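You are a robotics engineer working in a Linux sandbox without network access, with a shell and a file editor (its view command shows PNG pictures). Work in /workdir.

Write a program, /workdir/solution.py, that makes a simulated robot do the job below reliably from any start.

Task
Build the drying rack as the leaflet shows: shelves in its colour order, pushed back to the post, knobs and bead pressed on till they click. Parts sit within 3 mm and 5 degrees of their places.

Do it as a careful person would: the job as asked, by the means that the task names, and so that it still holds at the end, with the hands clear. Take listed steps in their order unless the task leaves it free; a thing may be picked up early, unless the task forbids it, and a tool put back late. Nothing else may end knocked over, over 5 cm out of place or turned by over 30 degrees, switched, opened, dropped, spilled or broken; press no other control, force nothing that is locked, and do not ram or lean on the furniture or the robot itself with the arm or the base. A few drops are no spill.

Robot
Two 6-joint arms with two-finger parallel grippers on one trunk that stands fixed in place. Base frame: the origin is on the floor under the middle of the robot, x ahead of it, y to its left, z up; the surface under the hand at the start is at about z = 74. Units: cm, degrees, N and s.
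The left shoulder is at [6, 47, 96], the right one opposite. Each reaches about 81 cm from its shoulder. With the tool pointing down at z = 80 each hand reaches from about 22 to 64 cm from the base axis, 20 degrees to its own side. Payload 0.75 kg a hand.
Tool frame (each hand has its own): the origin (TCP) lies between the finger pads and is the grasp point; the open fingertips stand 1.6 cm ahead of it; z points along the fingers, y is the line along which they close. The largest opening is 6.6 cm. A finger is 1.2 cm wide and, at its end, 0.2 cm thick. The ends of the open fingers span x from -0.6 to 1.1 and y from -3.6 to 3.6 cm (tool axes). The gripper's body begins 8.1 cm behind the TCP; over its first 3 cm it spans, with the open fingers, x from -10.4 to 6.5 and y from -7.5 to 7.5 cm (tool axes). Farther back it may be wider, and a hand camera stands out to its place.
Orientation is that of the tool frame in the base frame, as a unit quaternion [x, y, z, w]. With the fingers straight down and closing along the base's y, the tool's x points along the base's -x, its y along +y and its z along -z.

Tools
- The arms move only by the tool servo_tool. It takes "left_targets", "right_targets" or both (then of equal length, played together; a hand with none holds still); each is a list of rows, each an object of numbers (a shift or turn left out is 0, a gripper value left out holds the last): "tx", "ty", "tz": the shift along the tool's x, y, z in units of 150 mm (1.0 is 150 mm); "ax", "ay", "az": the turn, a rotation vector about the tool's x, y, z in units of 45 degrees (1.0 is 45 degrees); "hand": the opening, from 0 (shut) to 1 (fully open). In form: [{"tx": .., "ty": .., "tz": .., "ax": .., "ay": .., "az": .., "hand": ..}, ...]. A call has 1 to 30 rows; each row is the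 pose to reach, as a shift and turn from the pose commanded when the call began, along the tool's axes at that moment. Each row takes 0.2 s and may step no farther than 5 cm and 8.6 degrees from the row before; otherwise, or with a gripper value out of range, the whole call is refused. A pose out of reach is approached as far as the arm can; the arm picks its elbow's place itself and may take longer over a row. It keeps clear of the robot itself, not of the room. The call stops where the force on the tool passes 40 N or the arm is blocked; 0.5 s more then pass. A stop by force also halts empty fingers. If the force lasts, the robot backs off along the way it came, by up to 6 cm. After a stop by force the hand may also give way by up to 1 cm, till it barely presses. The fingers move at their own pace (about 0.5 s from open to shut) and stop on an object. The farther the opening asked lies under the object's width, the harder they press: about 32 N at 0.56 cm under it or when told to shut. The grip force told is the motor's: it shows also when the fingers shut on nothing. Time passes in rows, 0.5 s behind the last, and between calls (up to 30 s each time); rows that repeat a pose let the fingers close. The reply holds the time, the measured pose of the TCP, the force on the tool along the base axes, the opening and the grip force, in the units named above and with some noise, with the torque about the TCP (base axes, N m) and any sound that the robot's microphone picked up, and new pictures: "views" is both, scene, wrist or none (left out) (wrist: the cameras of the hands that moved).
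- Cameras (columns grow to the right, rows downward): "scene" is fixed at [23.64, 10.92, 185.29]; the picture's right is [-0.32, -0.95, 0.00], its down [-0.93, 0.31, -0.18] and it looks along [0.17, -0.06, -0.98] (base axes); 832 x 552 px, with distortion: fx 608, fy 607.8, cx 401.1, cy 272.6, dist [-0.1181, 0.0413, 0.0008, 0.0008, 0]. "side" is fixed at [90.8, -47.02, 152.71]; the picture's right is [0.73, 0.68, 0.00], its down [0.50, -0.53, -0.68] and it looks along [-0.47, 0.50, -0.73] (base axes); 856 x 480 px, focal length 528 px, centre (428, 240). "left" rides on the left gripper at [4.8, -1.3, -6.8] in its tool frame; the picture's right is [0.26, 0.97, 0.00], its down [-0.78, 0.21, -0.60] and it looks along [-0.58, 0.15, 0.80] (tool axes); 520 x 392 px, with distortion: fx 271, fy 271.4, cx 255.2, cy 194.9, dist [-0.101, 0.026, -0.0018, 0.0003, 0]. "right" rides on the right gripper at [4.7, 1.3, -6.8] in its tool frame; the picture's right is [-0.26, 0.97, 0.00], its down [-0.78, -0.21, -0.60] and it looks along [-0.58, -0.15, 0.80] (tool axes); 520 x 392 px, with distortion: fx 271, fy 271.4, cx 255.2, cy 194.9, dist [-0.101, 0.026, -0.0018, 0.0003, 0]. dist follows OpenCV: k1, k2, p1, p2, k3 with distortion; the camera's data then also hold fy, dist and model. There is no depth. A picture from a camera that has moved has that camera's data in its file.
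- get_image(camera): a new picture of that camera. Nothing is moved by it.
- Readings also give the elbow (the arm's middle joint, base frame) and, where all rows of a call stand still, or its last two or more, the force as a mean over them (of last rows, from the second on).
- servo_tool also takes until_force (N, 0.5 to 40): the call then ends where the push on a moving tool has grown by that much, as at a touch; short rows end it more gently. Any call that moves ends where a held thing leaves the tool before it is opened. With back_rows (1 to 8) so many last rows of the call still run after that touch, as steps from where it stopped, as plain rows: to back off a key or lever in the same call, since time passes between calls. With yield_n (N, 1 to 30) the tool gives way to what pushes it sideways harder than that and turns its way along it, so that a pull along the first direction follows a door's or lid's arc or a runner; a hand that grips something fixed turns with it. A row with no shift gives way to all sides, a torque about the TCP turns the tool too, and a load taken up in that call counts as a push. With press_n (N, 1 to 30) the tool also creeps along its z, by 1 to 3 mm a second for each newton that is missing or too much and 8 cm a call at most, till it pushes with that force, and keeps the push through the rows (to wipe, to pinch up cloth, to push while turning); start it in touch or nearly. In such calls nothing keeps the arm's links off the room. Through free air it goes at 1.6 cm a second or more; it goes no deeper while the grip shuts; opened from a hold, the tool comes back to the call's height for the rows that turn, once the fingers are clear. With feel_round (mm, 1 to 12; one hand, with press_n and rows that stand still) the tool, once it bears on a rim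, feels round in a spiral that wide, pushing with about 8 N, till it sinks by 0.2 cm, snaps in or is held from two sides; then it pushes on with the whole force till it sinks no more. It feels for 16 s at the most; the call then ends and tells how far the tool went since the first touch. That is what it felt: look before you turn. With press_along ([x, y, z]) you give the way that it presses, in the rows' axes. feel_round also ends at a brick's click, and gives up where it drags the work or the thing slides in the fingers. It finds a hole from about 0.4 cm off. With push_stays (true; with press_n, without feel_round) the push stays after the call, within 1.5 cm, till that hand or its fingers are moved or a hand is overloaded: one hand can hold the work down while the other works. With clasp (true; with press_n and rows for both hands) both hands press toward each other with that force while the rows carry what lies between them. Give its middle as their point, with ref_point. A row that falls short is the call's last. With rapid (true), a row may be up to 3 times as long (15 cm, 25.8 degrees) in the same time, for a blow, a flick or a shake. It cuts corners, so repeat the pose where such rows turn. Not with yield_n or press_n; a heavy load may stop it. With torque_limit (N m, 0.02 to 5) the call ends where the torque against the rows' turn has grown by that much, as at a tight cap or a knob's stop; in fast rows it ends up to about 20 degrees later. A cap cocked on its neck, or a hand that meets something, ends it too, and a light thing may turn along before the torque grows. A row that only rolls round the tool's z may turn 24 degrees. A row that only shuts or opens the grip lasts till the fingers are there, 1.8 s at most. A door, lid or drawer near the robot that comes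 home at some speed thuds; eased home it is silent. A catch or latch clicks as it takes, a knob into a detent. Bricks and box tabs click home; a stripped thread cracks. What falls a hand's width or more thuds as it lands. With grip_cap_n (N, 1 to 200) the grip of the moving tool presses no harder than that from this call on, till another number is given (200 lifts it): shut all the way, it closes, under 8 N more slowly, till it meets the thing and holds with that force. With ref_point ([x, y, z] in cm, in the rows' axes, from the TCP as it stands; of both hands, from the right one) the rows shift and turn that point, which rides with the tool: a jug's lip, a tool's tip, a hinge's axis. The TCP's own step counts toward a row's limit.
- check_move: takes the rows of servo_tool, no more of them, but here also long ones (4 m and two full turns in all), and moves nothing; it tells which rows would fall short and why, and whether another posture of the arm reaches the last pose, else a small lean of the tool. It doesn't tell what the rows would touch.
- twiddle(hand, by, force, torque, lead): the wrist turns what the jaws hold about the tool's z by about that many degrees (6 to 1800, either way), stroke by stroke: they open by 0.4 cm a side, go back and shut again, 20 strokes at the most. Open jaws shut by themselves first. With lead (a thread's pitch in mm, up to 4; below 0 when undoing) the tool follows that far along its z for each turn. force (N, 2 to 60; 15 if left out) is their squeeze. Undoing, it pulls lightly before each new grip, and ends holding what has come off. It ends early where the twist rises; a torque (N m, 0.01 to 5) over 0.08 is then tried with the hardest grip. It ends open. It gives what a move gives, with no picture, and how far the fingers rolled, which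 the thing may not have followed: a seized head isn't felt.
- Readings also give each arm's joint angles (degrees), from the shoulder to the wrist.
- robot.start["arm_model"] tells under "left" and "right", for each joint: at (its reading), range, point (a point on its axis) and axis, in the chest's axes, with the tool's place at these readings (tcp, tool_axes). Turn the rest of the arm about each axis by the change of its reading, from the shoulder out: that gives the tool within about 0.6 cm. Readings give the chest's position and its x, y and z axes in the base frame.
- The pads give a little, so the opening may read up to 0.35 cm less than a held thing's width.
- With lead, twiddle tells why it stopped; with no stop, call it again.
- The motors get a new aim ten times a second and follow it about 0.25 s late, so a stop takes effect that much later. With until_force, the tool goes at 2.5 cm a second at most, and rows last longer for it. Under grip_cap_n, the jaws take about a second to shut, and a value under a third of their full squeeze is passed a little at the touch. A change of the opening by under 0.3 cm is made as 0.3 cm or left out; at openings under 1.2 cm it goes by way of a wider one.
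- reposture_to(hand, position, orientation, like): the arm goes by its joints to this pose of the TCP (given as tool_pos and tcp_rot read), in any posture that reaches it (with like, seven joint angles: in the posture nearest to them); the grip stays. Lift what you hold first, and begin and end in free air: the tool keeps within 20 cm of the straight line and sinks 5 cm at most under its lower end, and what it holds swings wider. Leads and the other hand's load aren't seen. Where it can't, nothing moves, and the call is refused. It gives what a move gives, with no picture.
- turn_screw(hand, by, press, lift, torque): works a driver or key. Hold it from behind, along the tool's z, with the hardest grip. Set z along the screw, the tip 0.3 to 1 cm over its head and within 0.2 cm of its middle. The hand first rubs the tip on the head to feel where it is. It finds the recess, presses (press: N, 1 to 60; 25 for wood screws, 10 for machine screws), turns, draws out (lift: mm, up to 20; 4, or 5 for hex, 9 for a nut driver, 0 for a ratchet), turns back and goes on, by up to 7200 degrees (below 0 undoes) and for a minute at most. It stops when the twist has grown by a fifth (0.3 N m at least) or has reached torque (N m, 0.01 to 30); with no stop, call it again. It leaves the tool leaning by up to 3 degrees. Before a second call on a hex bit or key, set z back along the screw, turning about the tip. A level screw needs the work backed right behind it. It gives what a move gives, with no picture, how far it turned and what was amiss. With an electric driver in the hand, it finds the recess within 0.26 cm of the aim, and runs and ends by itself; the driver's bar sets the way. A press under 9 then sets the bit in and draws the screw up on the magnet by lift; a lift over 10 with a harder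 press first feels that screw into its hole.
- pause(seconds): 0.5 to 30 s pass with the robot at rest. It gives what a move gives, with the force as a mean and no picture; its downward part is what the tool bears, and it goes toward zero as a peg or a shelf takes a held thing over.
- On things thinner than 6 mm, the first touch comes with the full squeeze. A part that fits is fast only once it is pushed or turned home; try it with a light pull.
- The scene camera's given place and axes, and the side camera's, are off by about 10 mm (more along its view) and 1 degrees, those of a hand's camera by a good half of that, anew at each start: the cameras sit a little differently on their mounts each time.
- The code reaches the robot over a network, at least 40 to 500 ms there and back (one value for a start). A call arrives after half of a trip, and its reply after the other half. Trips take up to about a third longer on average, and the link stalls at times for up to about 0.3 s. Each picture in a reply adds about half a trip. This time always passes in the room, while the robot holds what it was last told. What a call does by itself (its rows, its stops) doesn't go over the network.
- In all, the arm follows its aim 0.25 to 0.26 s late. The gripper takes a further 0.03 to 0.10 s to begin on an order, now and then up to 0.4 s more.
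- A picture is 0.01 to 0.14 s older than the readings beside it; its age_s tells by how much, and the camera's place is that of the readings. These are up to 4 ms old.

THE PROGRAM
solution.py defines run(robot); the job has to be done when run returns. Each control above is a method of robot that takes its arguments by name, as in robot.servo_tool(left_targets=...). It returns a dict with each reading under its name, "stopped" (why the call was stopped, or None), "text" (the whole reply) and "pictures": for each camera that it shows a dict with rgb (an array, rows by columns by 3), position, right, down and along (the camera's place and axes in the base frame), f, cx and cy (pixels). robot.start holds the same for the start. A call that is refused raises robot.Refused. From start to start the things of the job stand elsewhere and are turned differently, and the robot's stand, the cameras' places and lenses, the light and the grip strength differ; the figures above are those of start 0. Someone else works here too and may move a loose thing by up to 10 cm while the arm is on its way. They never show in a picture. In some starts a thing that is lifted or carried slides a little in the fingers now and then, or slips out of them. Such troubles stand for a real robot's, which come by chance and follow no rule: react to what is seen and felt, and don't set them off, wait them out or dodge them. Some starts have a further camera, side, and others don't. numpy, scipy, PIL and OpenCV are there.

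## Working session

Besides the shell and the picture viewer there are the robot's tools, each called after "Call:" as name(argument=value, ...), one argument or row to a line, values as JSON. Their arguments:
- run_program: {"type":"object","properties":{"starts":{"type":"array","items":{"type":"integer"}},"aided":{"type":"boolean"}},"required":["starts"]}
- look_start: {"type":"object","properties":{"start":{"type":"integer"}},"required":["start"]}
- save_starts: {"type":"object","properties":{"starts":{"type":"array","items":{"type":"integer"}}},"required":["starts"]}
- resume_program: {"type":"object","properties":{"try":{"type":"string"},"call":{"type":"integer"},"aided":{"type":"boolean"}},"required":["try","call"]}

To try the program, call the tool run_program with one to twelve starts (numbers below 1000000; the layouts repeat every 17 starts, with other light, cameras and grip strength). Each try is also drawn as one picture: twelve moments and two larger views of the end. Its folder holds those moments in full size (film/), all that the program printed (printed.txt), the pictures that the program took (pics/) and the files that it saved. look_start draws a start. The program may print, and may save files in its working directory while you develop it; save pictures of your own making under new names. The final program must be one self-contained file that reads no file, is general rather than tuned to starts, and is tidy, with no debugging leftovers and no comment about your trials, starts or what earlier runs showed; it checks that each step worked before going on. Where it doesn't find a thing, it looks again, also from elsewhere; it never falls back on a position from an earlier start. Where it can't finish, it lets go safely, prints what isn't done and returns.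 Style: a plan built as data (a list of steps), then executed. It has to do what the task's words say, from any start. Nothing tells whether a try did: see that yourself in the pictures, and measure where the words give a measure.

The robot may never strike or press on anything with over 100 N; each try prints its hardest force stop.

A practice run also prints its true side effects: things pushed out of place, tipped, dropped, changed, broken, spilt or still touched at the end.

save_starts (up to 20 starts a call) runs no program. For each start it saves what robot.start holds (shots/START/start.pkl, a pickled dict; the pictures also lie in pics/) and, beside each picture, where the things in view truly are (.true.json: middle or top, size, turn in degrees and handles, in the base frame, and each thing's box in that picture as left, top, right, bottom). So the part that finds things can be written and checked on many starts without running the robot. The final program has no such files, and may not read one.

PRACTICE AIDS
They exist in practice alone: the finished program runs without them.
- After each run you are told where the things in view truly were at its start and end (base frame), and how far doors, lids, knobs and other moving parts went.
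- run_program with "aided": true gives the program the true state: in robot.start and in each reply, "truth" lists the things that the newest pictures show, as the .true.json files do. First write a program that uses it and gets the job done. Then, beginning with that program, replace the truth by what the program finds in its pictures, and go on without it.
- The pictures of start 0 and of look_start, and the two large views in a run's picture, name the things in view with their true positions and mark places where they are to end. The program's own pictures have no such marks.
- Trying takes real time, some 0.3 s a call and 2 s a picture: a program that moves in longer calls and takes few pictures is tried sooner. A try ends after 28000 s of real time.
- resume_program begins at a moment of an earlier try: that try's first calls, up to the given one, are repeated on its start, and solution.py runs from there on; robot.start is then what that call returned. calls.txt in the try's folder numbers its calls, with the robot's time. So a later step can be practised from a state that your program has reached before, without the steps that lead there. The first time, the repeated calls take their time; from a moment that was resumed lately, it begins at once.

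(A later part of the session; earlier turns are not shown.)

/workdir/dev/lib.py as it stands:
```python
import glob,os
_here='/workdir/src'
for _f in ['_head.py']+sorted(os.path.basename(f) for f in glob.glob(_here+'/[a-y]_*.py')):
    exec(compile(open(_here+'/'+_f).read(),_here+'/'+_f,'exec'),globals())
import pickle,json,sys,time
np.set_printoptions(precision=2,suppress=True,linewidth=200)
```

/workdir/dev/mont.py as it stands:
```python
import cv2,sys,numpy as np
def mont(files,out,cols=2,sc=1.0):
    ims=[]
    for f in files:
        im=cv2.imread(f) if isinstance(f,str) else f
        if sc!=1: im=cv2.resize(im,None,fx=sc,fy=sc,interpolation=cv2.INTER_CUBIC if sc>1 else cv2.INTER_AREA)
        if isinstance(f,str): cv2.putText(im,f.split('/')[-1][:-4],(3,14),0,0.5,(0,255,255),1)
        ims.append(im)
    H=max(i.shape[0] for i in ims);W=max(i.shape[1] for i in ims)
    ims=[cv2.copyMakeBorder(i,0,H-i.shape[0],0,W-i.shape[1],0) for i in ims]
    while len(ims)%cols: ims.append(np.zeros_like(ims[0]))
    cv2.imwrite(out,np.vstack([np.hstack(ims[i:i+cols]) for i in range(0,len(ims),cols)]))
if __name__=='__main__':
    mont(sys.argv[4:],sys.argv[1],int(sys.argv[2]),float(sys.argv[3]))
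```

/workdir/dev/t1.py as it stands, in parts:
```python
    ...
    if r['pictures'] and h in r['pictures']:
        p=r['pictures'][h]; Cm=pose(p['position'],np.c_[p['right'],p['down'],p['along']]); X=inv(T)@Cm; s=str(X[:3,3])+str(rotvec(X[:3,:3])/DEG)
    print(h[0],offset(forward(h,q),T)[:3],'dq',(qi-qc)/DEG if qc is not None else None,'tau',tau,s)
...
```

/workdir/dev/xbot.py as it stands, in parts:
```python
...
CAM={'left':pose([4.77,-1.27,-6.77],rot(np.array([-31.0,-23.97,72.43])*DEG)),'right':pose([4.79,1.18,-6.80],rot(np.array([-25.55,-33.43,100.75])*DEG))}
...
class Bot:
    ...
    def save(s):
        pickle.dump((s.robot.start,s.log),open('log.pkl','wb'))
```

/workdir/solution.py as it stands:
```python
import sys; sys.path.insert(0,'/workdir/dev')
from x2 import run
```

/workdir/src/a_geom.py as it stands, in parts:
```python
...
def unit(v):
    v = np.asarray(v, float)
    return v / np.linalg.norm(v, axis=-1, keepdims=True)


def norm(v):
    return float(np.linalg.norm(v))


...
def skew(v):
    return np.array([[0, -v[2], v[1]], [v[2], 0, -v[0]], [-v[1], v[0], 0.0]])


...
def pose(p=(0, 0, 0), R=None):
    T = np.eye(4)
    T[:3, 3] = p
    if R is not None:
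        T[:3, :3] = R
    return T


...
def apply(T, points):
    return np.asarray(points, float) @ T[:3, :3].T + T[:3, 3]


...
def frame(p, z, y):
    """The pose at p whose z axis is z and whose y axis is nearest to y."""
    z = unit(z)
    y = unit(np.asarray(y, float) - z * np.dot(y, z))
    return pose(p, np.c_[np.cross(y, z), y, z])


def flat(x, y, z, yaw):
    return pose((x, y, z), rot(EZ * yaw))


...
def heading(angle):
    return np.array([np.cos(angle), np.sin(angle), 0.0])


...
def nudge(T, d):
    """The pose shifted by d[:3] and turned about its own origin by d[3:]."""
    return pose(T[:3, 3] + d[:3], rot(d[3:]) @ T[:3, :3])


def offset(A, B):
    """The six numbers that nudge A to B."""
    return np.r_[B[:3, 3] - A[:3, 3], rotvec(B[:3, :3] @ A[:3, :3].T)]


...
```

```bash
cd /workdir; cat > src/b_shape.py <<'EOF'
# ------------------------------------------------------------------ shapes

EDGE_STEP = 0.12


class Solid:
    """A convex body, given by its corners."""

    def __init__(self, corners, smooth=False):
        self.corners = np.asarray(corners, float)
        hull = ConvexHull(self.corners)
        planes = hull.equations[np.unique(hull.equations.round(4), axis=0, return_index=True)[1]]
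        self.normals, self.offsets = planes[:, :3], planes[:, 3]
        self.centre = self.corners.mean(0)
        self.radius = np.linalg.norm(self.corners - self.centre, axis=1).max()
        self.smooth = smooth

    def depth(self, points):
        """How far points lie outside the nearest face plane; below 0 inside."""
        return (points @ self.normals.T + self.offsets).max(-1)

    def lines(self):
        """The pairs of corners that bound its sharp edges."""
        on = np.abs(self.corners @ self.normals.T + self.offsets) < 2e-3
        count = len(self.corners)
        for i in range(count if not self.smooth else 0):
            for j in range(i):
                shared = self.normals[on[i] & on[j]]
                if len(shared) > 1 and (shared @ shared.T).min() < 0.9:
                    yield self.corners[i], self.corners[j]

    def blocks(self, eye, points, margin):
        """Which of the sight lines from the eye to the points pass through it."""
        at_eye = self.normals @ eye + self.offsets - margin
        rate = (points - eye) @ self.normals.T
        rate = np.where(np.abs(rate) < 1e-9, 1e-9, rate)
        t = -at_eye / rate
        enter = np.where(rate < 0, t, 0).max(1)
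        leave = np.where(rate > 0, t, 1).min(1)
        return np.maximum(enter, 0) < np.minimum(leave, 1)


def box(x0, x1, y0, y1, z0, z1):
    return Solid([(x, y, z) for x in (x0, x1) for y in (y0, y1) for z in (z0, z1)])


def drum(radius, z0, z1, x=0.0, y=0.0):
    """A cylinder along z."""
    a = np.arange(12) * np.pi / 6
    solid = Solid([(x + radius * np.cos(t), y + radius * np.sin(t), z) for t in a for z in (z0, z1)], True)
    solid.drum = (radius, z0, z1, x, y)
    return solid


class Shape:
    """A rigid thing: its convex bodies, and points along the edges that pictures show."""

    def __init__(self, solids, rims=(), lines=(), bevel=0.0):
        self.solids = solids
        points, tangents = [], []
        for a, b in [line for s in solids for line in s.lines()]:
            p, t = self.spread(a, b)
            keep = self.is_edge(p, t[0])
            points.append(p[keep])
            tangents.append(t[keep])
        for a, b in lines:
            p, t = self.spread(np.array(a, float), np.array(b, float))
            points.append(p)
            tangents.append(t)
        self.drums = [s.drum for s in solids if s.smooth]
        ends = [((x, y, z + way * bevel * 0.3), EZ, r - bevel * 0.3)
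                for r, z0, z1, x, y in self.drums for z, way in ((z0, 1), (z1, -1))]
        for centre, axis, radius in list(rims) + ends:
            u = unit(np.cross(axis, EY))
            v = np.cross(axis, u)
            a = np.linspace(0, 2 * np.pi, int(2 * np.pi * radius / EDGE_STEP * 1.5 + 0.37), endpoint=False)[:, None]
            points.append(np.add(centre, radius * (np.cos(a) * u + np.sin(a) * v)))
            tangents.append(np.cos(a) * v - np.sin(a) * u)
        self.points, self.tangents = np.concatenate(points), np.concatenate(tangents)
        self.corners = np.concatenate([s.corners for s in solids])
        self.centre = (self.corners.min(0) + self.corners.max(0)) / 2
        self.radius = np.linalg.norm(self.corners - self.centre, axis=1).max()
        self.slack = 0.025 + bevel * 0.5

    @staticmethod
    def spread(a, b):
        n = max(1, int(norm(b - a) / EDGE_STEP + 0.37))
        return a + (b - a) * ((np.arange(n) + 0.5) / n)[:, None], np.tile(unit(b - a), (n, 1))

    def is_edge(self, points, tangent):
        """False where a line lies inside the thing or within one of its faces."""
        u = unit(np.cross(tangent, [0.31, 0.53, 0.79]))
        a = (np.arange(16) * np.pi / 8)[:, None]
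        ring = points[:, None] + 0.03 * (np.cos(a) * u + np.sin(a) * np.cross(tangent, u))
        inside = (self.depth(ring) < 3e-3).sum(1)
        return (inside < 8) | ((inside > 10) & (inside < 16))

    def depth(self, points):
        return np.min([s.depth(points) for s in self.solids], axis=0)

    def outline(self, eye):
        """Edge points and their tangents, with the flanks of cylinders as the eye sees them."""
        points, tangents = [self.points], [self.tangents]
        for r, z0, z1, x, y in self.drums:
            d = eye[:2] - (x, y)
            if norm(d) > r * 1.05:
                for way in (-1, 1):
                    a = math.atan2(d[1], d[0]) + way * math.acos(r / norm(d))
                    foot = np.array([x, y, 0]) + r * heading(a)
                    p, t = self.spread(foot + EZ * z0, foot + EZ * z1)
                    points.append(p)
                    tangents.append(t)
        return np.concatenate(points), np.concatenate(tangents)

    def hides(self, eye, points, margin):
        """Which points it hides from the eye, all in its own frame."""
        hidden = np.zeros(len(points), bool)
        way = points - eye
        length = np.linalg.norm(way, axis=1)
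        for s in self.solids:
            along = np.clip(way @ (s.centre - eye) / length, 0, length)
            near = np.linalg.norm(eye + way * (along / length)[:, None] - s.centre, axis=1) < s.radius + margin + 0.1
            near &= ~hidden
            if near.any():
                hidden[near] = s.blocks(eye, points[near], margin)
        return hidden
EOF
cat > src/d_view.py <<'EOF'
# ---------------------------------------------------------------- pictures


def camera_pose(picture):
    R = np.c_[picture["right"], picture["down"], picture["along"]]
    u, _, vt = np.linalg.svd(R)
    return pose(picture["position"], u @ vt)


def sample(image, uv):
    """Bilinear samples of an image at an array of pixel positions."""
    shape = uv.shape[:-1]
    uv = uv.reshape(shape[0], -1, 2).astype(np.float32)
    out = cv2.remap(image, uv, None, cv2.INTER_LINEAR, borderMode=cv2.BORDER_REPLICATE)
    return out.reshape(shape + image.shape[2:])


class View:
    """One picture: its lens, and how well lines at given places fit its edges."""

    BINS = 8

    def __init__(self, picture):
        self.rgb = np.asarray(picture["rgb"])
        self.size = np.array(self.rgb.shape[1::-1])
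        self.focal = np.array([picture["f"], picture.get("fy", picture["f"])])
        self.middle = np.array([picture["cx"], picture["cy"]]) + PIXEL_ORIGIN
        self.dist = np.array(picture.get("dist", np.zeros(5)), float)
        image = cv2.GaussianBlur(self.rgb.astype(np.float32), (0, 0), 0.7)
        self.image = image
        level = cv2.GaussianBlur(image.mean(2), (0, 0), 2.5)[..., None] + 25
        mix = np.array([[1, 1, 1], [2.4, -2.4, 0], [1.1, 1.1, -2.2]], np.float32) / 3
        colour = image @ mix.T
        self.slope = np.dstack([cv2.Scharr(colour, -1, 1, 0) / 32, cv2.Scharr(colour, -1, 0, 1) / 32])
        self.level = level[..., 0]
        self.maps = {}

    def project(self, P):
        """Pixels of points in the camera's frame."""
        k1, k2, p1, p2, k3 = self.dist
        z = np.maximum(P[..., 2], 0.05)
        x, y = P[..., 0] / z, P[..., 1] / z
        r2 = np.minimum(x * x + y * y, 4.0)
        k = 1 + r2 * (k1 + r2 * (k2 + r2 * k3))
        return np.stack([x * k + 2 * p1 * x * y + p2 * (r2 + 2 * x * x),
                         y * k + p1 * (r2 + 2 * y * y) + 2 * p2 * x * y], -1) * self.focal + self.middle

    def rays(self, uv):
        """Directions in the camera's frame of pixels, scaled to a depth of 1."""
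        uv = np.asarray(uv, float)
        P = np.ones(uv.shape[:-1] + (3,))
        P[..., :2] = (uv - self.middle) / self.focal
        for _ in range(8):
            P[..., :2] += (uv - self.project(P)) / self.focal
        return P

    def shows(self, P, border=3):
        uv = self.project(P)
        return (P[..., 2] > 1) & (uv > border).all(-1) & (uv < self.size - 1 - border).all(-1)

    def lines(self, P, tangents, pivot):
        """Pixels and normals of edge points, and how they move as their body is nudged about a pivot."""
        uv = self.project(P)
        D = np.stack([self.project(P + e * 1e-3) - uv for e in np.eye(3)], -1) * 1e3
        along = np.einsum("nij,nj->ni", D, tangents)
        normal = np.c_[-along[:, 1], along[:, 0]] / (np.linalg.norm(along, axis=1)[:, None] + 1e-9)
        J = np.concatenate([D, np.cross((P - pivot)[:, None], D)], 2)
        return uv, normal, J, np.linalg.norm(along, axis=1)

    def edge_map(self, blur):
        """For each direction, how near each pixel is to an edge that runs that way."""
        if blur not in self.maps:
            gx, gy = self.slope[..., :3], self.slope[..., 3:]
            xx, xy, yy = [np.einsum("ijk,ijk->ij", a, b) for a, b in ((gx, gx), (gx, gy), (gy, gy))]
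            size = cv2.sqrt(xx + yy) / self.level
            size = size * size / (size * size + WEAK_EDGE ** 2 * 2)
            angle = cv2.phase(xx - yy, 2 * xy)
            grow = cv2.getStructuringElement(cv2.MORPH_ELLIPSE, (2 * blur - 1, 2 * blur - 1))
            maps = []
            for k in range(self.BINS):
                m = size * np.maximum(np.cos(angle - np.float32(2 * np.pi * k / self.BINS)), 0) ** 2
                maps.append(cv2.GaussianBlur(cv2.dilate(m, grow), (0, 0), blur * 0.6))
            self.maps[blur] = np.array(maps)
        return self.maps[blur]

    def crossings(self, uv, normal, reach):
        """The edges met along each normal: their distances and strengths (0 to 1)."""
        steps = np.arange(-reach - 1, reach + 2)
        tangent = np.c_[normal[:, 1], -normal[:, 0]]
        grid = uv[:, None] + steps[None, :, None] * normal[:, None]
        slope = sum(sample(self.slope, grid + k * tangent[:, None]) for k in (-1.2, 0, 1.2)) / 3
        across = np.linalg.norm(slope[..., :3] * normal[:, None, :1] + slope[..., 3:] * normal[:, None, 1:], axis=2)
        along = np.linalg.norm(slope[..., :3] * tangent[:, None, :1] + slope[..., 3:] * tangent[:, None, 1:], axis=2)
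        a, b, c = across[:, :-2], across[:, 1:-1], across[:, 2:]
        peak = (b > a) & (b >= c)
        place = steps[1:-1] + np.where(peak, 0.5 * (a - c) / np.minimum(a - 2 * b + c, -1e-6), 0)
        size = np.maximum(b - 1.5 * along[:, 1:-1], 0) / sample(self.level, grid[:, 1:-1])
        strength = np.where(peak, size ** 2 / (size ** 2 + WEAK_EDGE ** 2), 0)
        best = np.argsort(-strength, axis=1)[:, :5]
        return np.take_along_axis(place, best, 1), np.take_along_axis(strength, best, 1)


PIXEL_ORIGIN = 0.0
WEAK_EDGE = 0.016


def visible_edges(view, shape, T, screens, spacing=4.0, limit=420):
    """The edge points of a shape at pose T (camera frame) that nothing hides, thinned out evenly.

    screens lists (shape, pose in the camera's frame, margin) of what may stand before it.
    """
    eye = inv(T)[:3, 3]
    points, tangents = shape.outline(eye)
    P = apply(T, points)
    index = np.flatnonzero(view.shows(P))
    if len(index):
        pixels = np.linalg.norm(view.project(P[index] + tangents[index] @ T[:3, :3].T * EDGE_STEP)
                                - view.project(P[index]), axis=1)
        run = np.cumsum(pixels)
        spacing = max(spacing, run[-1] / (limit * 2.2))
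        index = index[np.diff(np.floor(run / spacing), prepend=-1) > 0]
        index = index[~shape.hides(eye, points[index], -shape.slack)]
    for other, place, margin in screens:
        if len(index):
            back = inv(place)
            index = index[~other.hides(back[:3, 3], apply(back, P[index]), margin)]
    return points[index], tangents[index], index


@dataclass
class Match:
    """A shape fitted to a picture."""
    pose: np.ndarray
    information: np.ndarray
    support: float
    count: int
    cost: float


def refine(view, points, tangents, T, prior, weight, widths):
    """Pull edge points onto the picture's edges; weight is the inverse covariance about the prior pose."""
    for width in widths:
        uv, normal, J, _ = view.lines(apply(T, points), tangents @ T[:3, :3].T, T[:3, 3])
        J = np.einsum("ni,nij->nj", normal, J)
        place, strength = view.crossings(uv, normal, int(2.5 * width + 1.5))
        start, d = offset(prior, T), np.zeros(6)
        noise = (0.3 ** 2 + 0.2 * width ** 2) * max(1.0, len(points) / 25)
        for _ in range(4):
            near = strength * np.exp(-0.5 * ((place - (J @ d)[:, None]) / width) ** 2)
            share = near / (near.sum(1, keepdims=True) + 0.25)
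            H = (J * share.sum(1)[:, None]).T @ J / noise
            d = np.linalg.solve(H + weight, J.T @ (share * place).sum(1) / noise - weight @ start)
        T = nudge(T, d)
    d = offset(prior, T)
    return Match(T, H, float(near.max(1).mean()), len(points), float(d @ weight @ d))


def fit_shape(view, shape, prior, cov, screens=(), tries=5):
    """The pose of a shape in the camera's frame that fits the picture best, near a prior pose."""
    points, tangents, _ = visible_edges(view, shape, prior, screens)
    if len(points) < 12:
        return None
    weight = np.linalg.inv(cov)
    uv, normal, J, _ = view.lines(apply(prior, points), tangents @ prior[:3, :3].T, prior[:3, 3])
    root = np.linalg.cholesky(cov)
    _, spread, modes = np.linalg.svd(np.einsum("ni,nij->nj", normal, J) @ root / np.sqrt(len(points)), full_matrices=False)
    starts = [prior]
    if spread[0] > 1.2:
        starts += search_poses(view, points, tangents, prior, root @ modes.T, spread, tries)
    found = [refine(view, points, tangents, T, prior, weight, (2.5, 1.6, 1.0)) for T in starts]
    best = max(found, key=lambda m: m.support - 0.004 * m.cost)
    points, tangents, _ = visible_edges(view, shape, best.pose, screens, 3.0)
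    if len(points) < 12:
        return None
    return refine(view, points, tangents, best.pose, prior, weight, (1.2, 0.8, 0.8))


def search_poses(view, points, tangents, prior, modes, spread, keep):
    """A random search, ever narrower, for poses whose edges lie on the picture's."""
    rng = np.random.default_rng(1)
    pick = np.linspace(0, len(points) - 1, min(len(points), 130)).astype(int)
    P, tangents = apply(prior, points[pick]), tangents[pick] @ prior[:3, :3].T
    uv, normal, J, _ = view.lines(P, tangents, prior[:3, 3])
    bins = np.round(np.arctan2(normal[:, 1], normal[:, 0]) / np.pi * view.BINS).astype(int) % view.BINS
    J = (J @ modes).reshape(-1, 6).astype(np.float32)

    def score(z, blur):
        at = uv + (z.astype(np.float32) @ J.T).reshape(len(z), -1, 2)
        u, v = np.clip(np.round(at), 0, view.size - 1).astype(int).transpose(2, 0, 1)
        return view.edge_map(blur)[bins, v, u].mean(1) - 0.004 * (z * z).sum(1)

    def best_apart(z, value, count, apart):
        chosen = []
        for i in np.argsort(-value)[:400]:
            if len(chosen) < count and all(norm((z[i] - c) * spread) > apart for c in chosen):
                chosen.append(z[i])
        return np.array(chosen)

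    count = int(np.clip(60 * np.prod(np.maximum(spread / 2.5, 1)), 300, 9000))
    z = rng.normal(size=(count, 6)) * np.where(spread > 1, 1.3, 0)
    for blur, count, step in ((4, 4 * keep, 2.2), (2, 2 * keep, 1.0)) if spread[0] > 4 else ((2, 2 * keep, 1.0),):
        z = best_apart(z, score(z, blur), count, blur * 0.8)
        for _ in range(3):
            near = z[:, None] + rng.normal(size=(len(z), 30, 6)) * np.minimum(step / spread, 0.6)
            near[:, 0] = z
            z = near[np.arange(len(z)), score(near.reshape(-1, 6), blur).reshape(len(z), -1).argmax(1)]
    return [nudge(prior, modes @ c) for c in best_apart(z, score(z, 2), keep, 1.5)]
EOF
cat > src/_head.py <<'EOF'
import math
from dataclasses import dataclass

import cv2
import numpy as np
from scipy.spatial import ConvexHull
from scipy.spatial.transform import Rotation
EOF
cat > dev/cad.py <<'EOF'
from lib import *
D=dict(
 slot_x=5.9,slot_w=1.0,slot_l=6.3,slot_y=0.0,hole_y=5.9,hole_r=0.65,base_x=8.8,base_y=7.6,base_h=2.0,
 p_t=0.9,p_w=11.0,p_h=15.0,p_ten=1.7,p_tw=6.0,ear_w=3.0,ear_h=4.8,eh_z=3.0,eh_r=0.55,rail_d=0.8,rail_t=0.5,rail_z=1.5,rail_p=3.2,rail_l=11.0,ear_c=0.15,
 s_w=11.1,s_l=11.0,s_h=1.0,s_b=0.9,s_e=0.9,sl_w=1.0,sl_p=1.55,sl_z0=0.0,sl_z1=0.4,t_w=3.6,t_l=5.0,t_z0=0.0,t_z1=0.6,t_r=0.9,peg_y=3.5,peg_r=0.42,peg_z=1.9,
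 y_l=16.0,y_w=5.2,y_h=0.9,ys_x=5.9,ys_w=1.1,ys_l=3.2,
 r_r=0.5,r_l=15.2,r_hr=1.1,r_hl=1.2,r_tr=0.42,r_tl=1.0,post_r=0.6,post_l=15.0,
 k_r=1.05,k_h=1.8,b_r=1.1,b_h=2.0,b_hole=0.45,m_x=15.0,m_y=16.5,m_h=0.6,
 blk=1.3,blk_h=1.6,hold_w=4.5,hold_t=0.8,hold_h=1.6,
)
def build(name,D):
    globals().update(D)
    if name=='base':
        a,b=slot_x-slot_w/2,slot_x+slot_w/2; y0,y1=slot_y-slot_l/2,slot_y+slot_l/2
        return Shape([box(-base_x,base_x,-base_y,y0,-base_h,0),box(-base_x,base_x,y1,base_y,-base_h,0),box(-a,a,y0,y1,-base_h,0),box(b,base_x,y0,y1,-base_h,0),box(-base_x,-b,y0,y1,-base_h,0)],rims=[((0,hole_y,0),EZ,hole_r)])
    if name=='panel':
        t=p_t/2
        S=[box(-t,t,-p_w/2,p_w/2,0,p_h),box(-t,t,-p_tw/2,p_tw/2,-p_ten,0),box(-t,t,-ear_w/2,ear_w/2,p_h,p_h+ear_h)]
        S+=[box(t,t+rail_d,-rail_l/2,rail_l/2,rail_z+k*rail_p-rail_t,rail_z+k*rail_p) for k in range(4)]
        return Shape(S,rims=[((x,0,p_h+eh_z),EX,eh_r) for x in(-t,t)])
    if name=='shelf':
        w,l=s_w/2,s_l/2
        S=[box(-w,w,-l,-l+s_e,0,s_h),box(-w,w,l-s_e,l,0,s_h),box(-w,-w+s_b,-l+s_e,l-s_e,0,s_h),box(w-s_b,w,-l+s_e,l-s_e,0,s_h)]
        S+=[box(k*sl_p-sl_w/2,k*sl_p+sl_w/2,-l+s_e,l-s_e,sl_z0,sl_z1) for k in range(-2,3)]
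        e=-l-t_l
        out=[(t_w/2,-l)]+[(t_w/2-t_r+t_r*np.cos(a),e+t_r-t_r*np.sin(a)) for a in np.arange(4)*np.pi/6]
        S+=[Solid([(s*x,y,z) for x,y in out for s in(-1,1) for z in(t_z0,t_z1)]),drum(peg_r,t_z1,peg_z,0,-l-peg_y)]
        return Shape(S)
    if name=='yoke':
        a,b=ys_x-ys_w/2,ys_x+ys_w/2; l,w,s=y_l/2,y_w/2,ys_l/2
        return Shape([box(-l,l,-w,-s,0,y_h),box(-l,l,s,w,0,y_h),box(-a,a,-s,s,0,y_h),box(b,l,-s,s,0,y_h),box(-l,-b,-s,s,0,y_h)])
    if name=='rod': return Shape([drum(r_hr,-r_hl,0),drum(r_r,0,r_l-r_tl),drum(r_tr,r_l-r_tl,r_l)],bevel=0.1)
    if name=='post': return Shape([drum(post_r,0,post_l)],bevel=0.1)
    if name=='knob': return Shape([drum(k_r,-k_h/2,k_h/2)],bevel=0.2)
    if name=='bead': return Shape([drum(b_r,-b_h/2,b_h/2)],rims=[((0,0,-b_h/2),EZ,b_hole)],bevel=0.2)
    if name=='mat': return Shape([box(-m_x,m_x,-m_y,m_y,0,m_h)])
    if name=='block': return Shape([box(-blk,blk,-blk,blk,0,blk_h)])
    if name=='holder':
        t=p_t/2+0.05
        return Shape([box(t,t+hold_t,-hold_w,hold_w,0,hold_h),box(-t-hold_t,-t,-hold_w,hold_w,0,hold_h)])
def draw(view,items,sc=2,roi=None,screens=()):
    """items: (shape, pose in camera frame)"""
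    im=cv2.resize(view.rgb[...,::-1],None,fx=sc,fy=sc,interpolation=cv2.INTER_CUBIC)
    for i,(s,T) in enumerate(items):
        p,t,_=visible_edges(view,s,T,[(a,b,-0.03) for j,(a,b) in enumerate(items) if j!=i]+list(screens),3.0,3000)
        for u,v in (view.project(apply(T,p))+0.5)*sc-0.5: cv2.circle(im,(int(round(u)),int(round(v))),0 if sc<3 else 1,(0,255,0) if i%2==0 else (255,255,0),-1)
    if roi: im=im[roi[1]*sc:roi[3]*sc,roi[0]*sc:roi[2]*sc]
    return im
# start 15
W15=[('base',flat(49.6,-3.4,76,-90*DEG)),('panel',flat(49,38.5,74.6+1.7,-90*DEG)),('panel',flat(49,-44.5,74.6+1.7,90*DEG)),
 ('post',flat(45.5,14.5,74.6,0)),('yoke',flat(51.8,-30,75.6,-90*DEG)),('rod',frame([52.1,22.9+8.2-1.2,76.1],-EY,EZ)),
 ('shelf',flat(34.7,18.7,74.6,-90*DEG)),('shelf',flat(34.7,-39.3,74.6,-90*DEG)),('shelf',flat(34.7,-24.7,74.6,-90*DEG)),
 ('bead',frame([45.1,-20.5,75.7],-EY,EZ)),('knob',flat(46.1,18.3,75.5,0)),('knob',flat(34.8,-13,74.9,0)),('knob',flat(58.1,26.2,74.9,0)),('knob',flat(45,-36,75.5,0)),
 ('mat',flat(39,26,74,-90*DEG)),('mat',flat(39,-32,74,-90*DEG)),('block',flat(45.5,14.5,74.6,0)),('holder',flat(49,38.5,74.6,-90*DEG)),('holder',flat(49,-44.5,74.6,-90*DEG))]
EOF
cat > dev/t3.py <<'EOF'
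from cad import *
from mont import mont
st,log=pickle.load(open('/workdir/runs/004_start15/log.pkl','rb'))
t0=time.time(); S={n:build(n,D) for n in set(n for n,_ in W15)}; print(time.time()-t0)
pics=[(h,r['pictures'][h],r) for h,C,r in log if h in SIDE and r.get('pictures')]
out=[]
for k,oi in [(0,6),(1,6),(4,1),(10,0),(14,4),(7,1)]:
    h,p,r=pics[k]; v=View(p); C=camera_pose(p); n,T=W15[oi]
    T=inv(C)@T
    A=np.eye(6); A[:3,3:]=-skew(T[:3,3])
    cov=A@np.diag([0.6]*3+[3*DEG]*3)**2@A.T
    t0=time.time(); m=fit_shape(v,S[n],T,cov); print(k,n,m.support,m.count,m.cost,time.time()-t0)
    out.append(draw(v,[(S[n],m.pose)],sc=2,roi=(80,0,440,340)))
mont(out,'/workdir/v/a.png',3,1)
EOF
cd dev; python3 t3.py
```

```text
0.2704589366912842
0 shelf 0.41716114189548886 718 3.264247885564291 0.2724919319152832
1 shelf 0.32707394729422395 701 2.1282751460968043 0.20213842391967773
4 panel 0.4398407522936487 672 1.5840124299349556 0.1675882339477539
10 base 0.5066817634046832 454 1.414983121195332 0.07143378257751465
14 yoke 0.6461834874369766 444 2.2961164240944423 0.08057498931884766
7 panel 0.5285931257087715 581 3.687824652600664 0.19281601905822754
```

View /workdir/v/a.png

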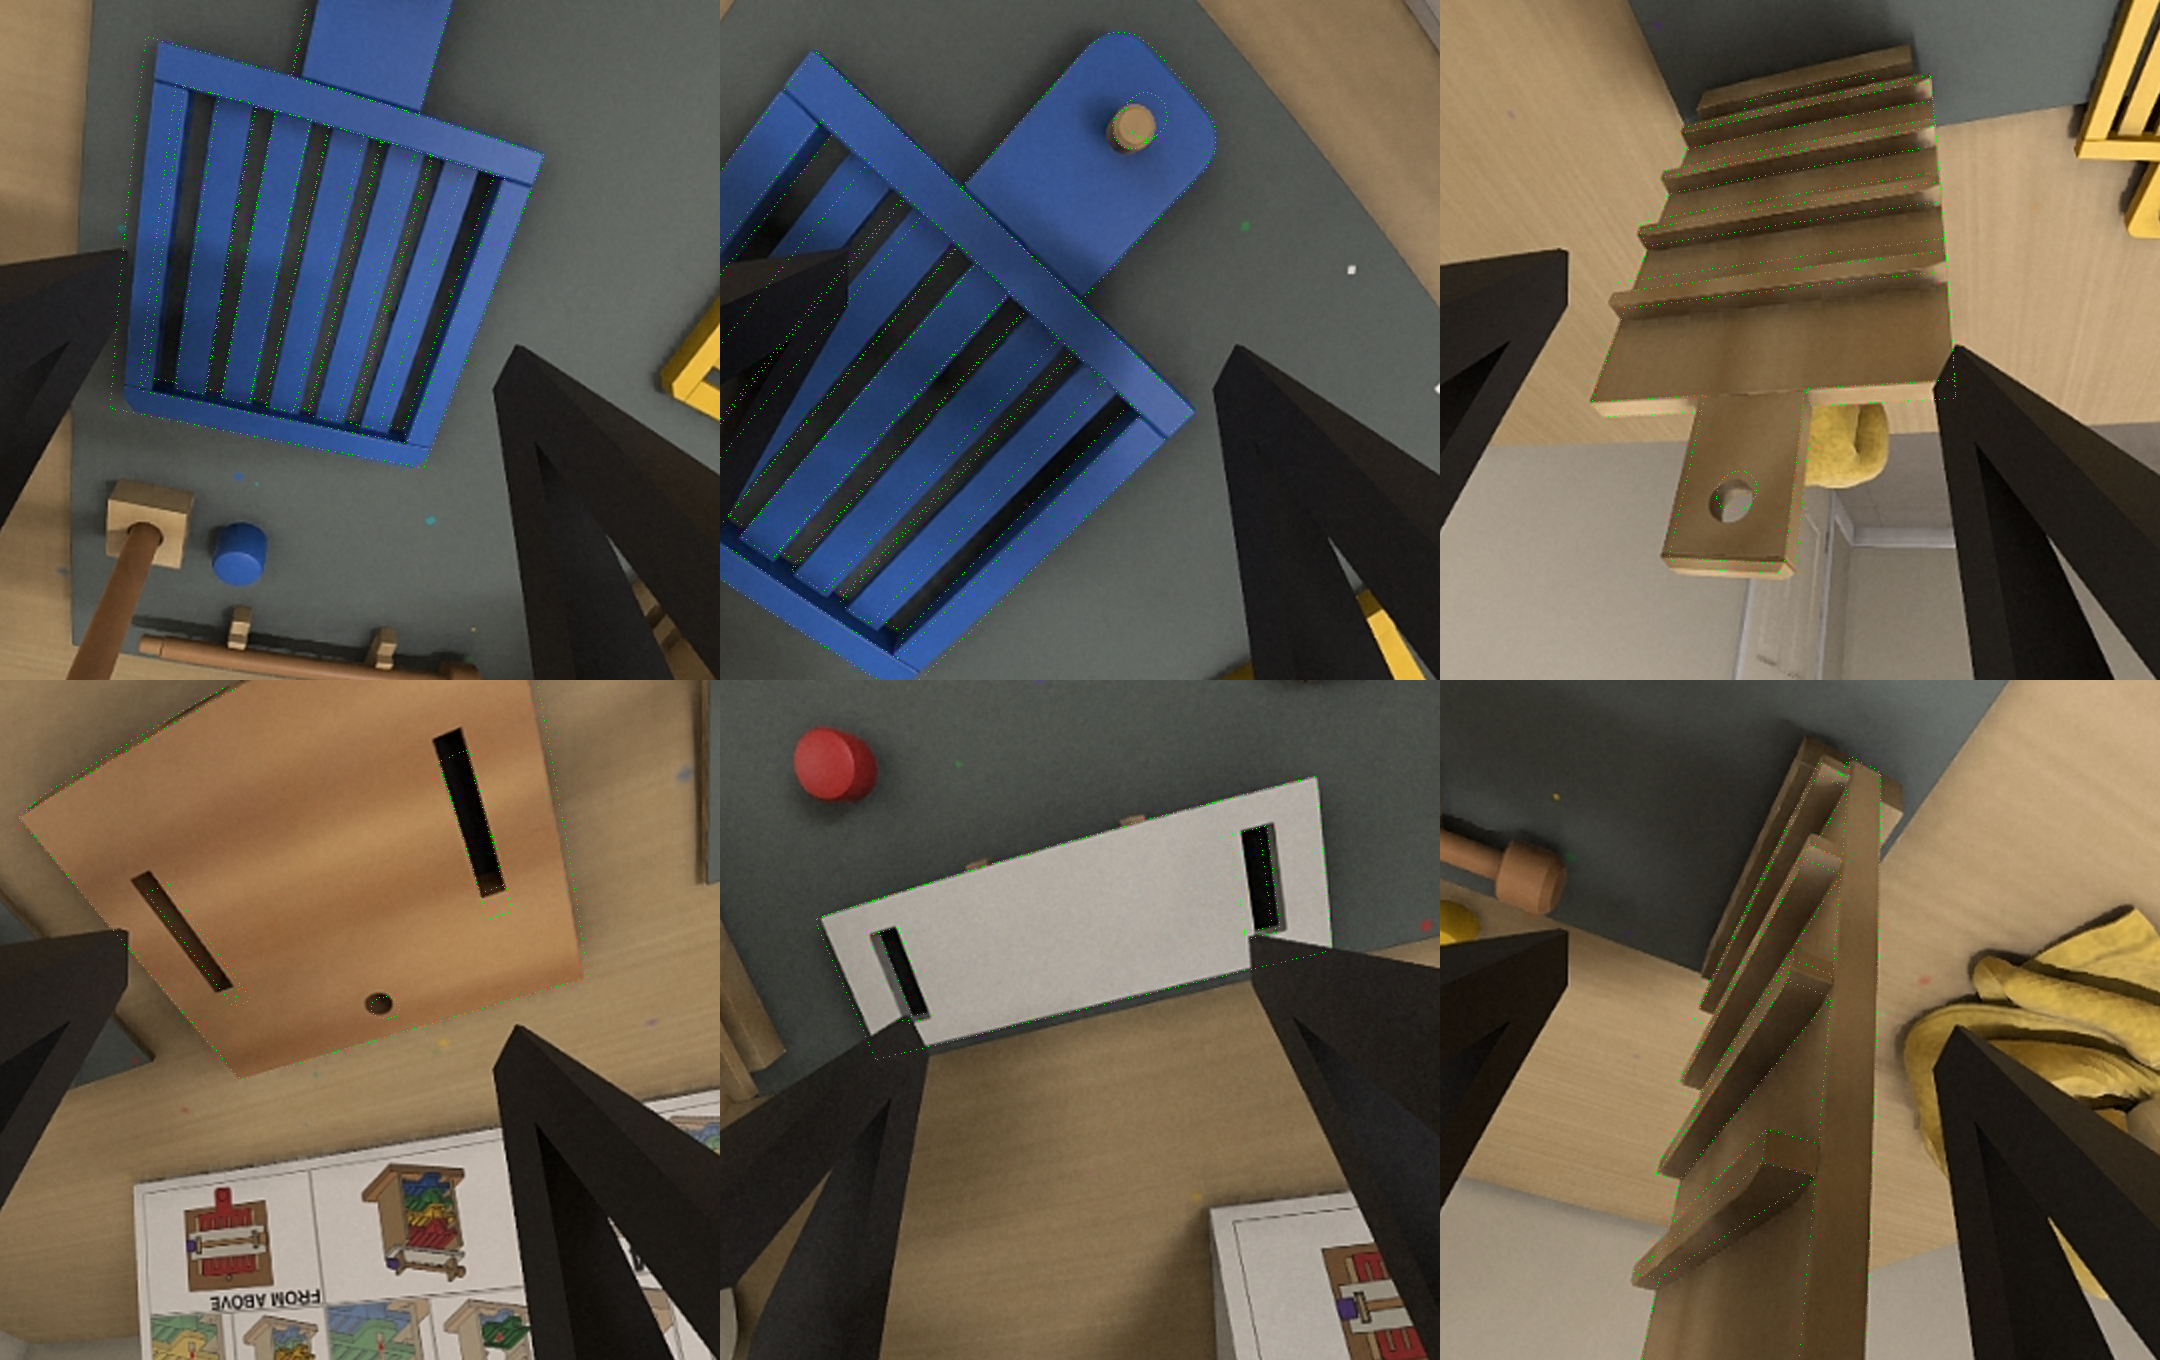

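```bash
cd /workdir/dev; cat > t4.py <<'EOF'
from xbot import *
from mont import mont
st,log=pickle.load(open('/workdir/runs/003_start15/log.pkl','rb'))
out=[]
for h,k in (('left',0),('right',17)):
    p=log[k][2]['pictures'][h]; v=View(p)
    im=(255*(v.rgb/255.)**0.5).astype(np.uint8)
    row=[]
    for y in(-3.3,3.3):
        xs=np.arange(-5,5,0.025); zs=np.arange(-8,3,0.025)
        X,Z=np.meshgrid(xs,zs); P=np.stack([X,np.full_like(X,y),Z],-1)
        Pc=apply(inv(CAM[h]),P); uv=v.project(Pc)
        o=sample(im,uv); o[~v.shows(Pc,0)]=0
        o=np.ascontiguousarray(o[...,::-1])
        for g in range(-5,5): o[:,int((g+5)*40)]=(0,120,0) if g else (0,255,255)
        for g in range(-8,3): o[int((g+8)*40),:]=(0,120,0) if g else (0,255,255)
        out.append(o)
mont(out,'/workdir/v/a.png',4,1)
EOF
python3 t4.py
```

```text
(no output)
```

View /workdir/v/a.png

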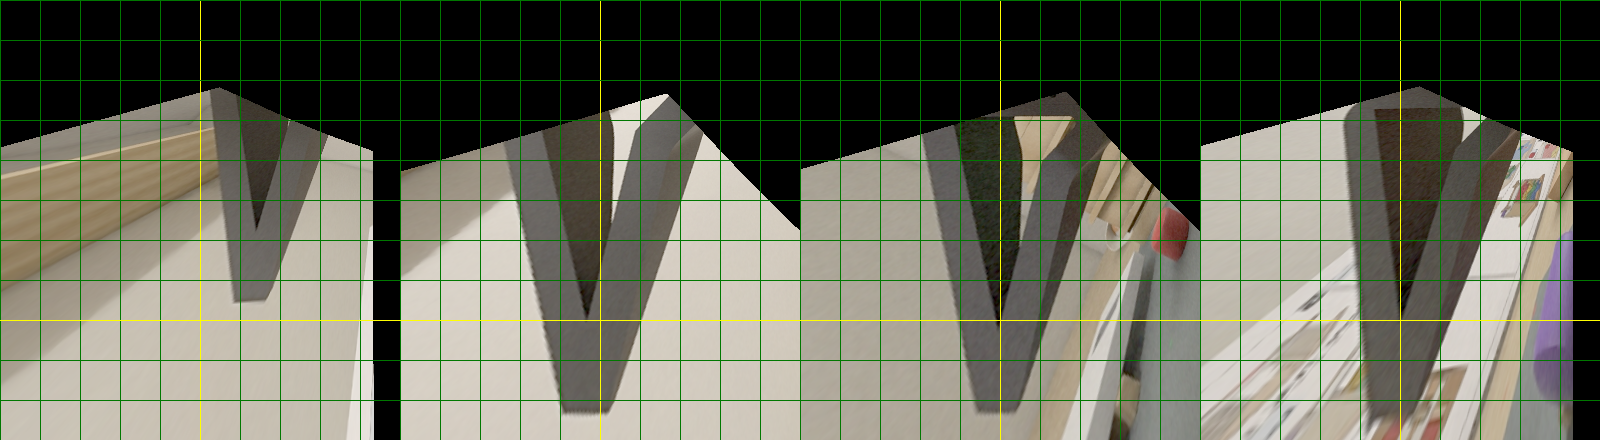

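```bash
cd /workdir; cat > dev/x3.py <<'EOF'
import sys; sys.path.insert(0,'/workdir/dev')
from xbot import *
def run(robot):
    b=Bot(robot)
    for hand in (1,0.7,0.45,0.25,0.0):
        row=[dict(hand=hand)]*3
        t0=time.time()
        r=robot.servo_tool(left_targets=row,right_targets=row,views='wrist')
        b.log.append(('both',hand,r))
    print([ (r['left_grip_width'],r['right_grip_width'],r['left_gripper_force'],r['time']) for _,_,r in b.log], time.time()-t0, time.strftime('%X'))
    b.save()
EOF
sed -i 's/x2/x3/' solution.py
```

```text
(no output)
```

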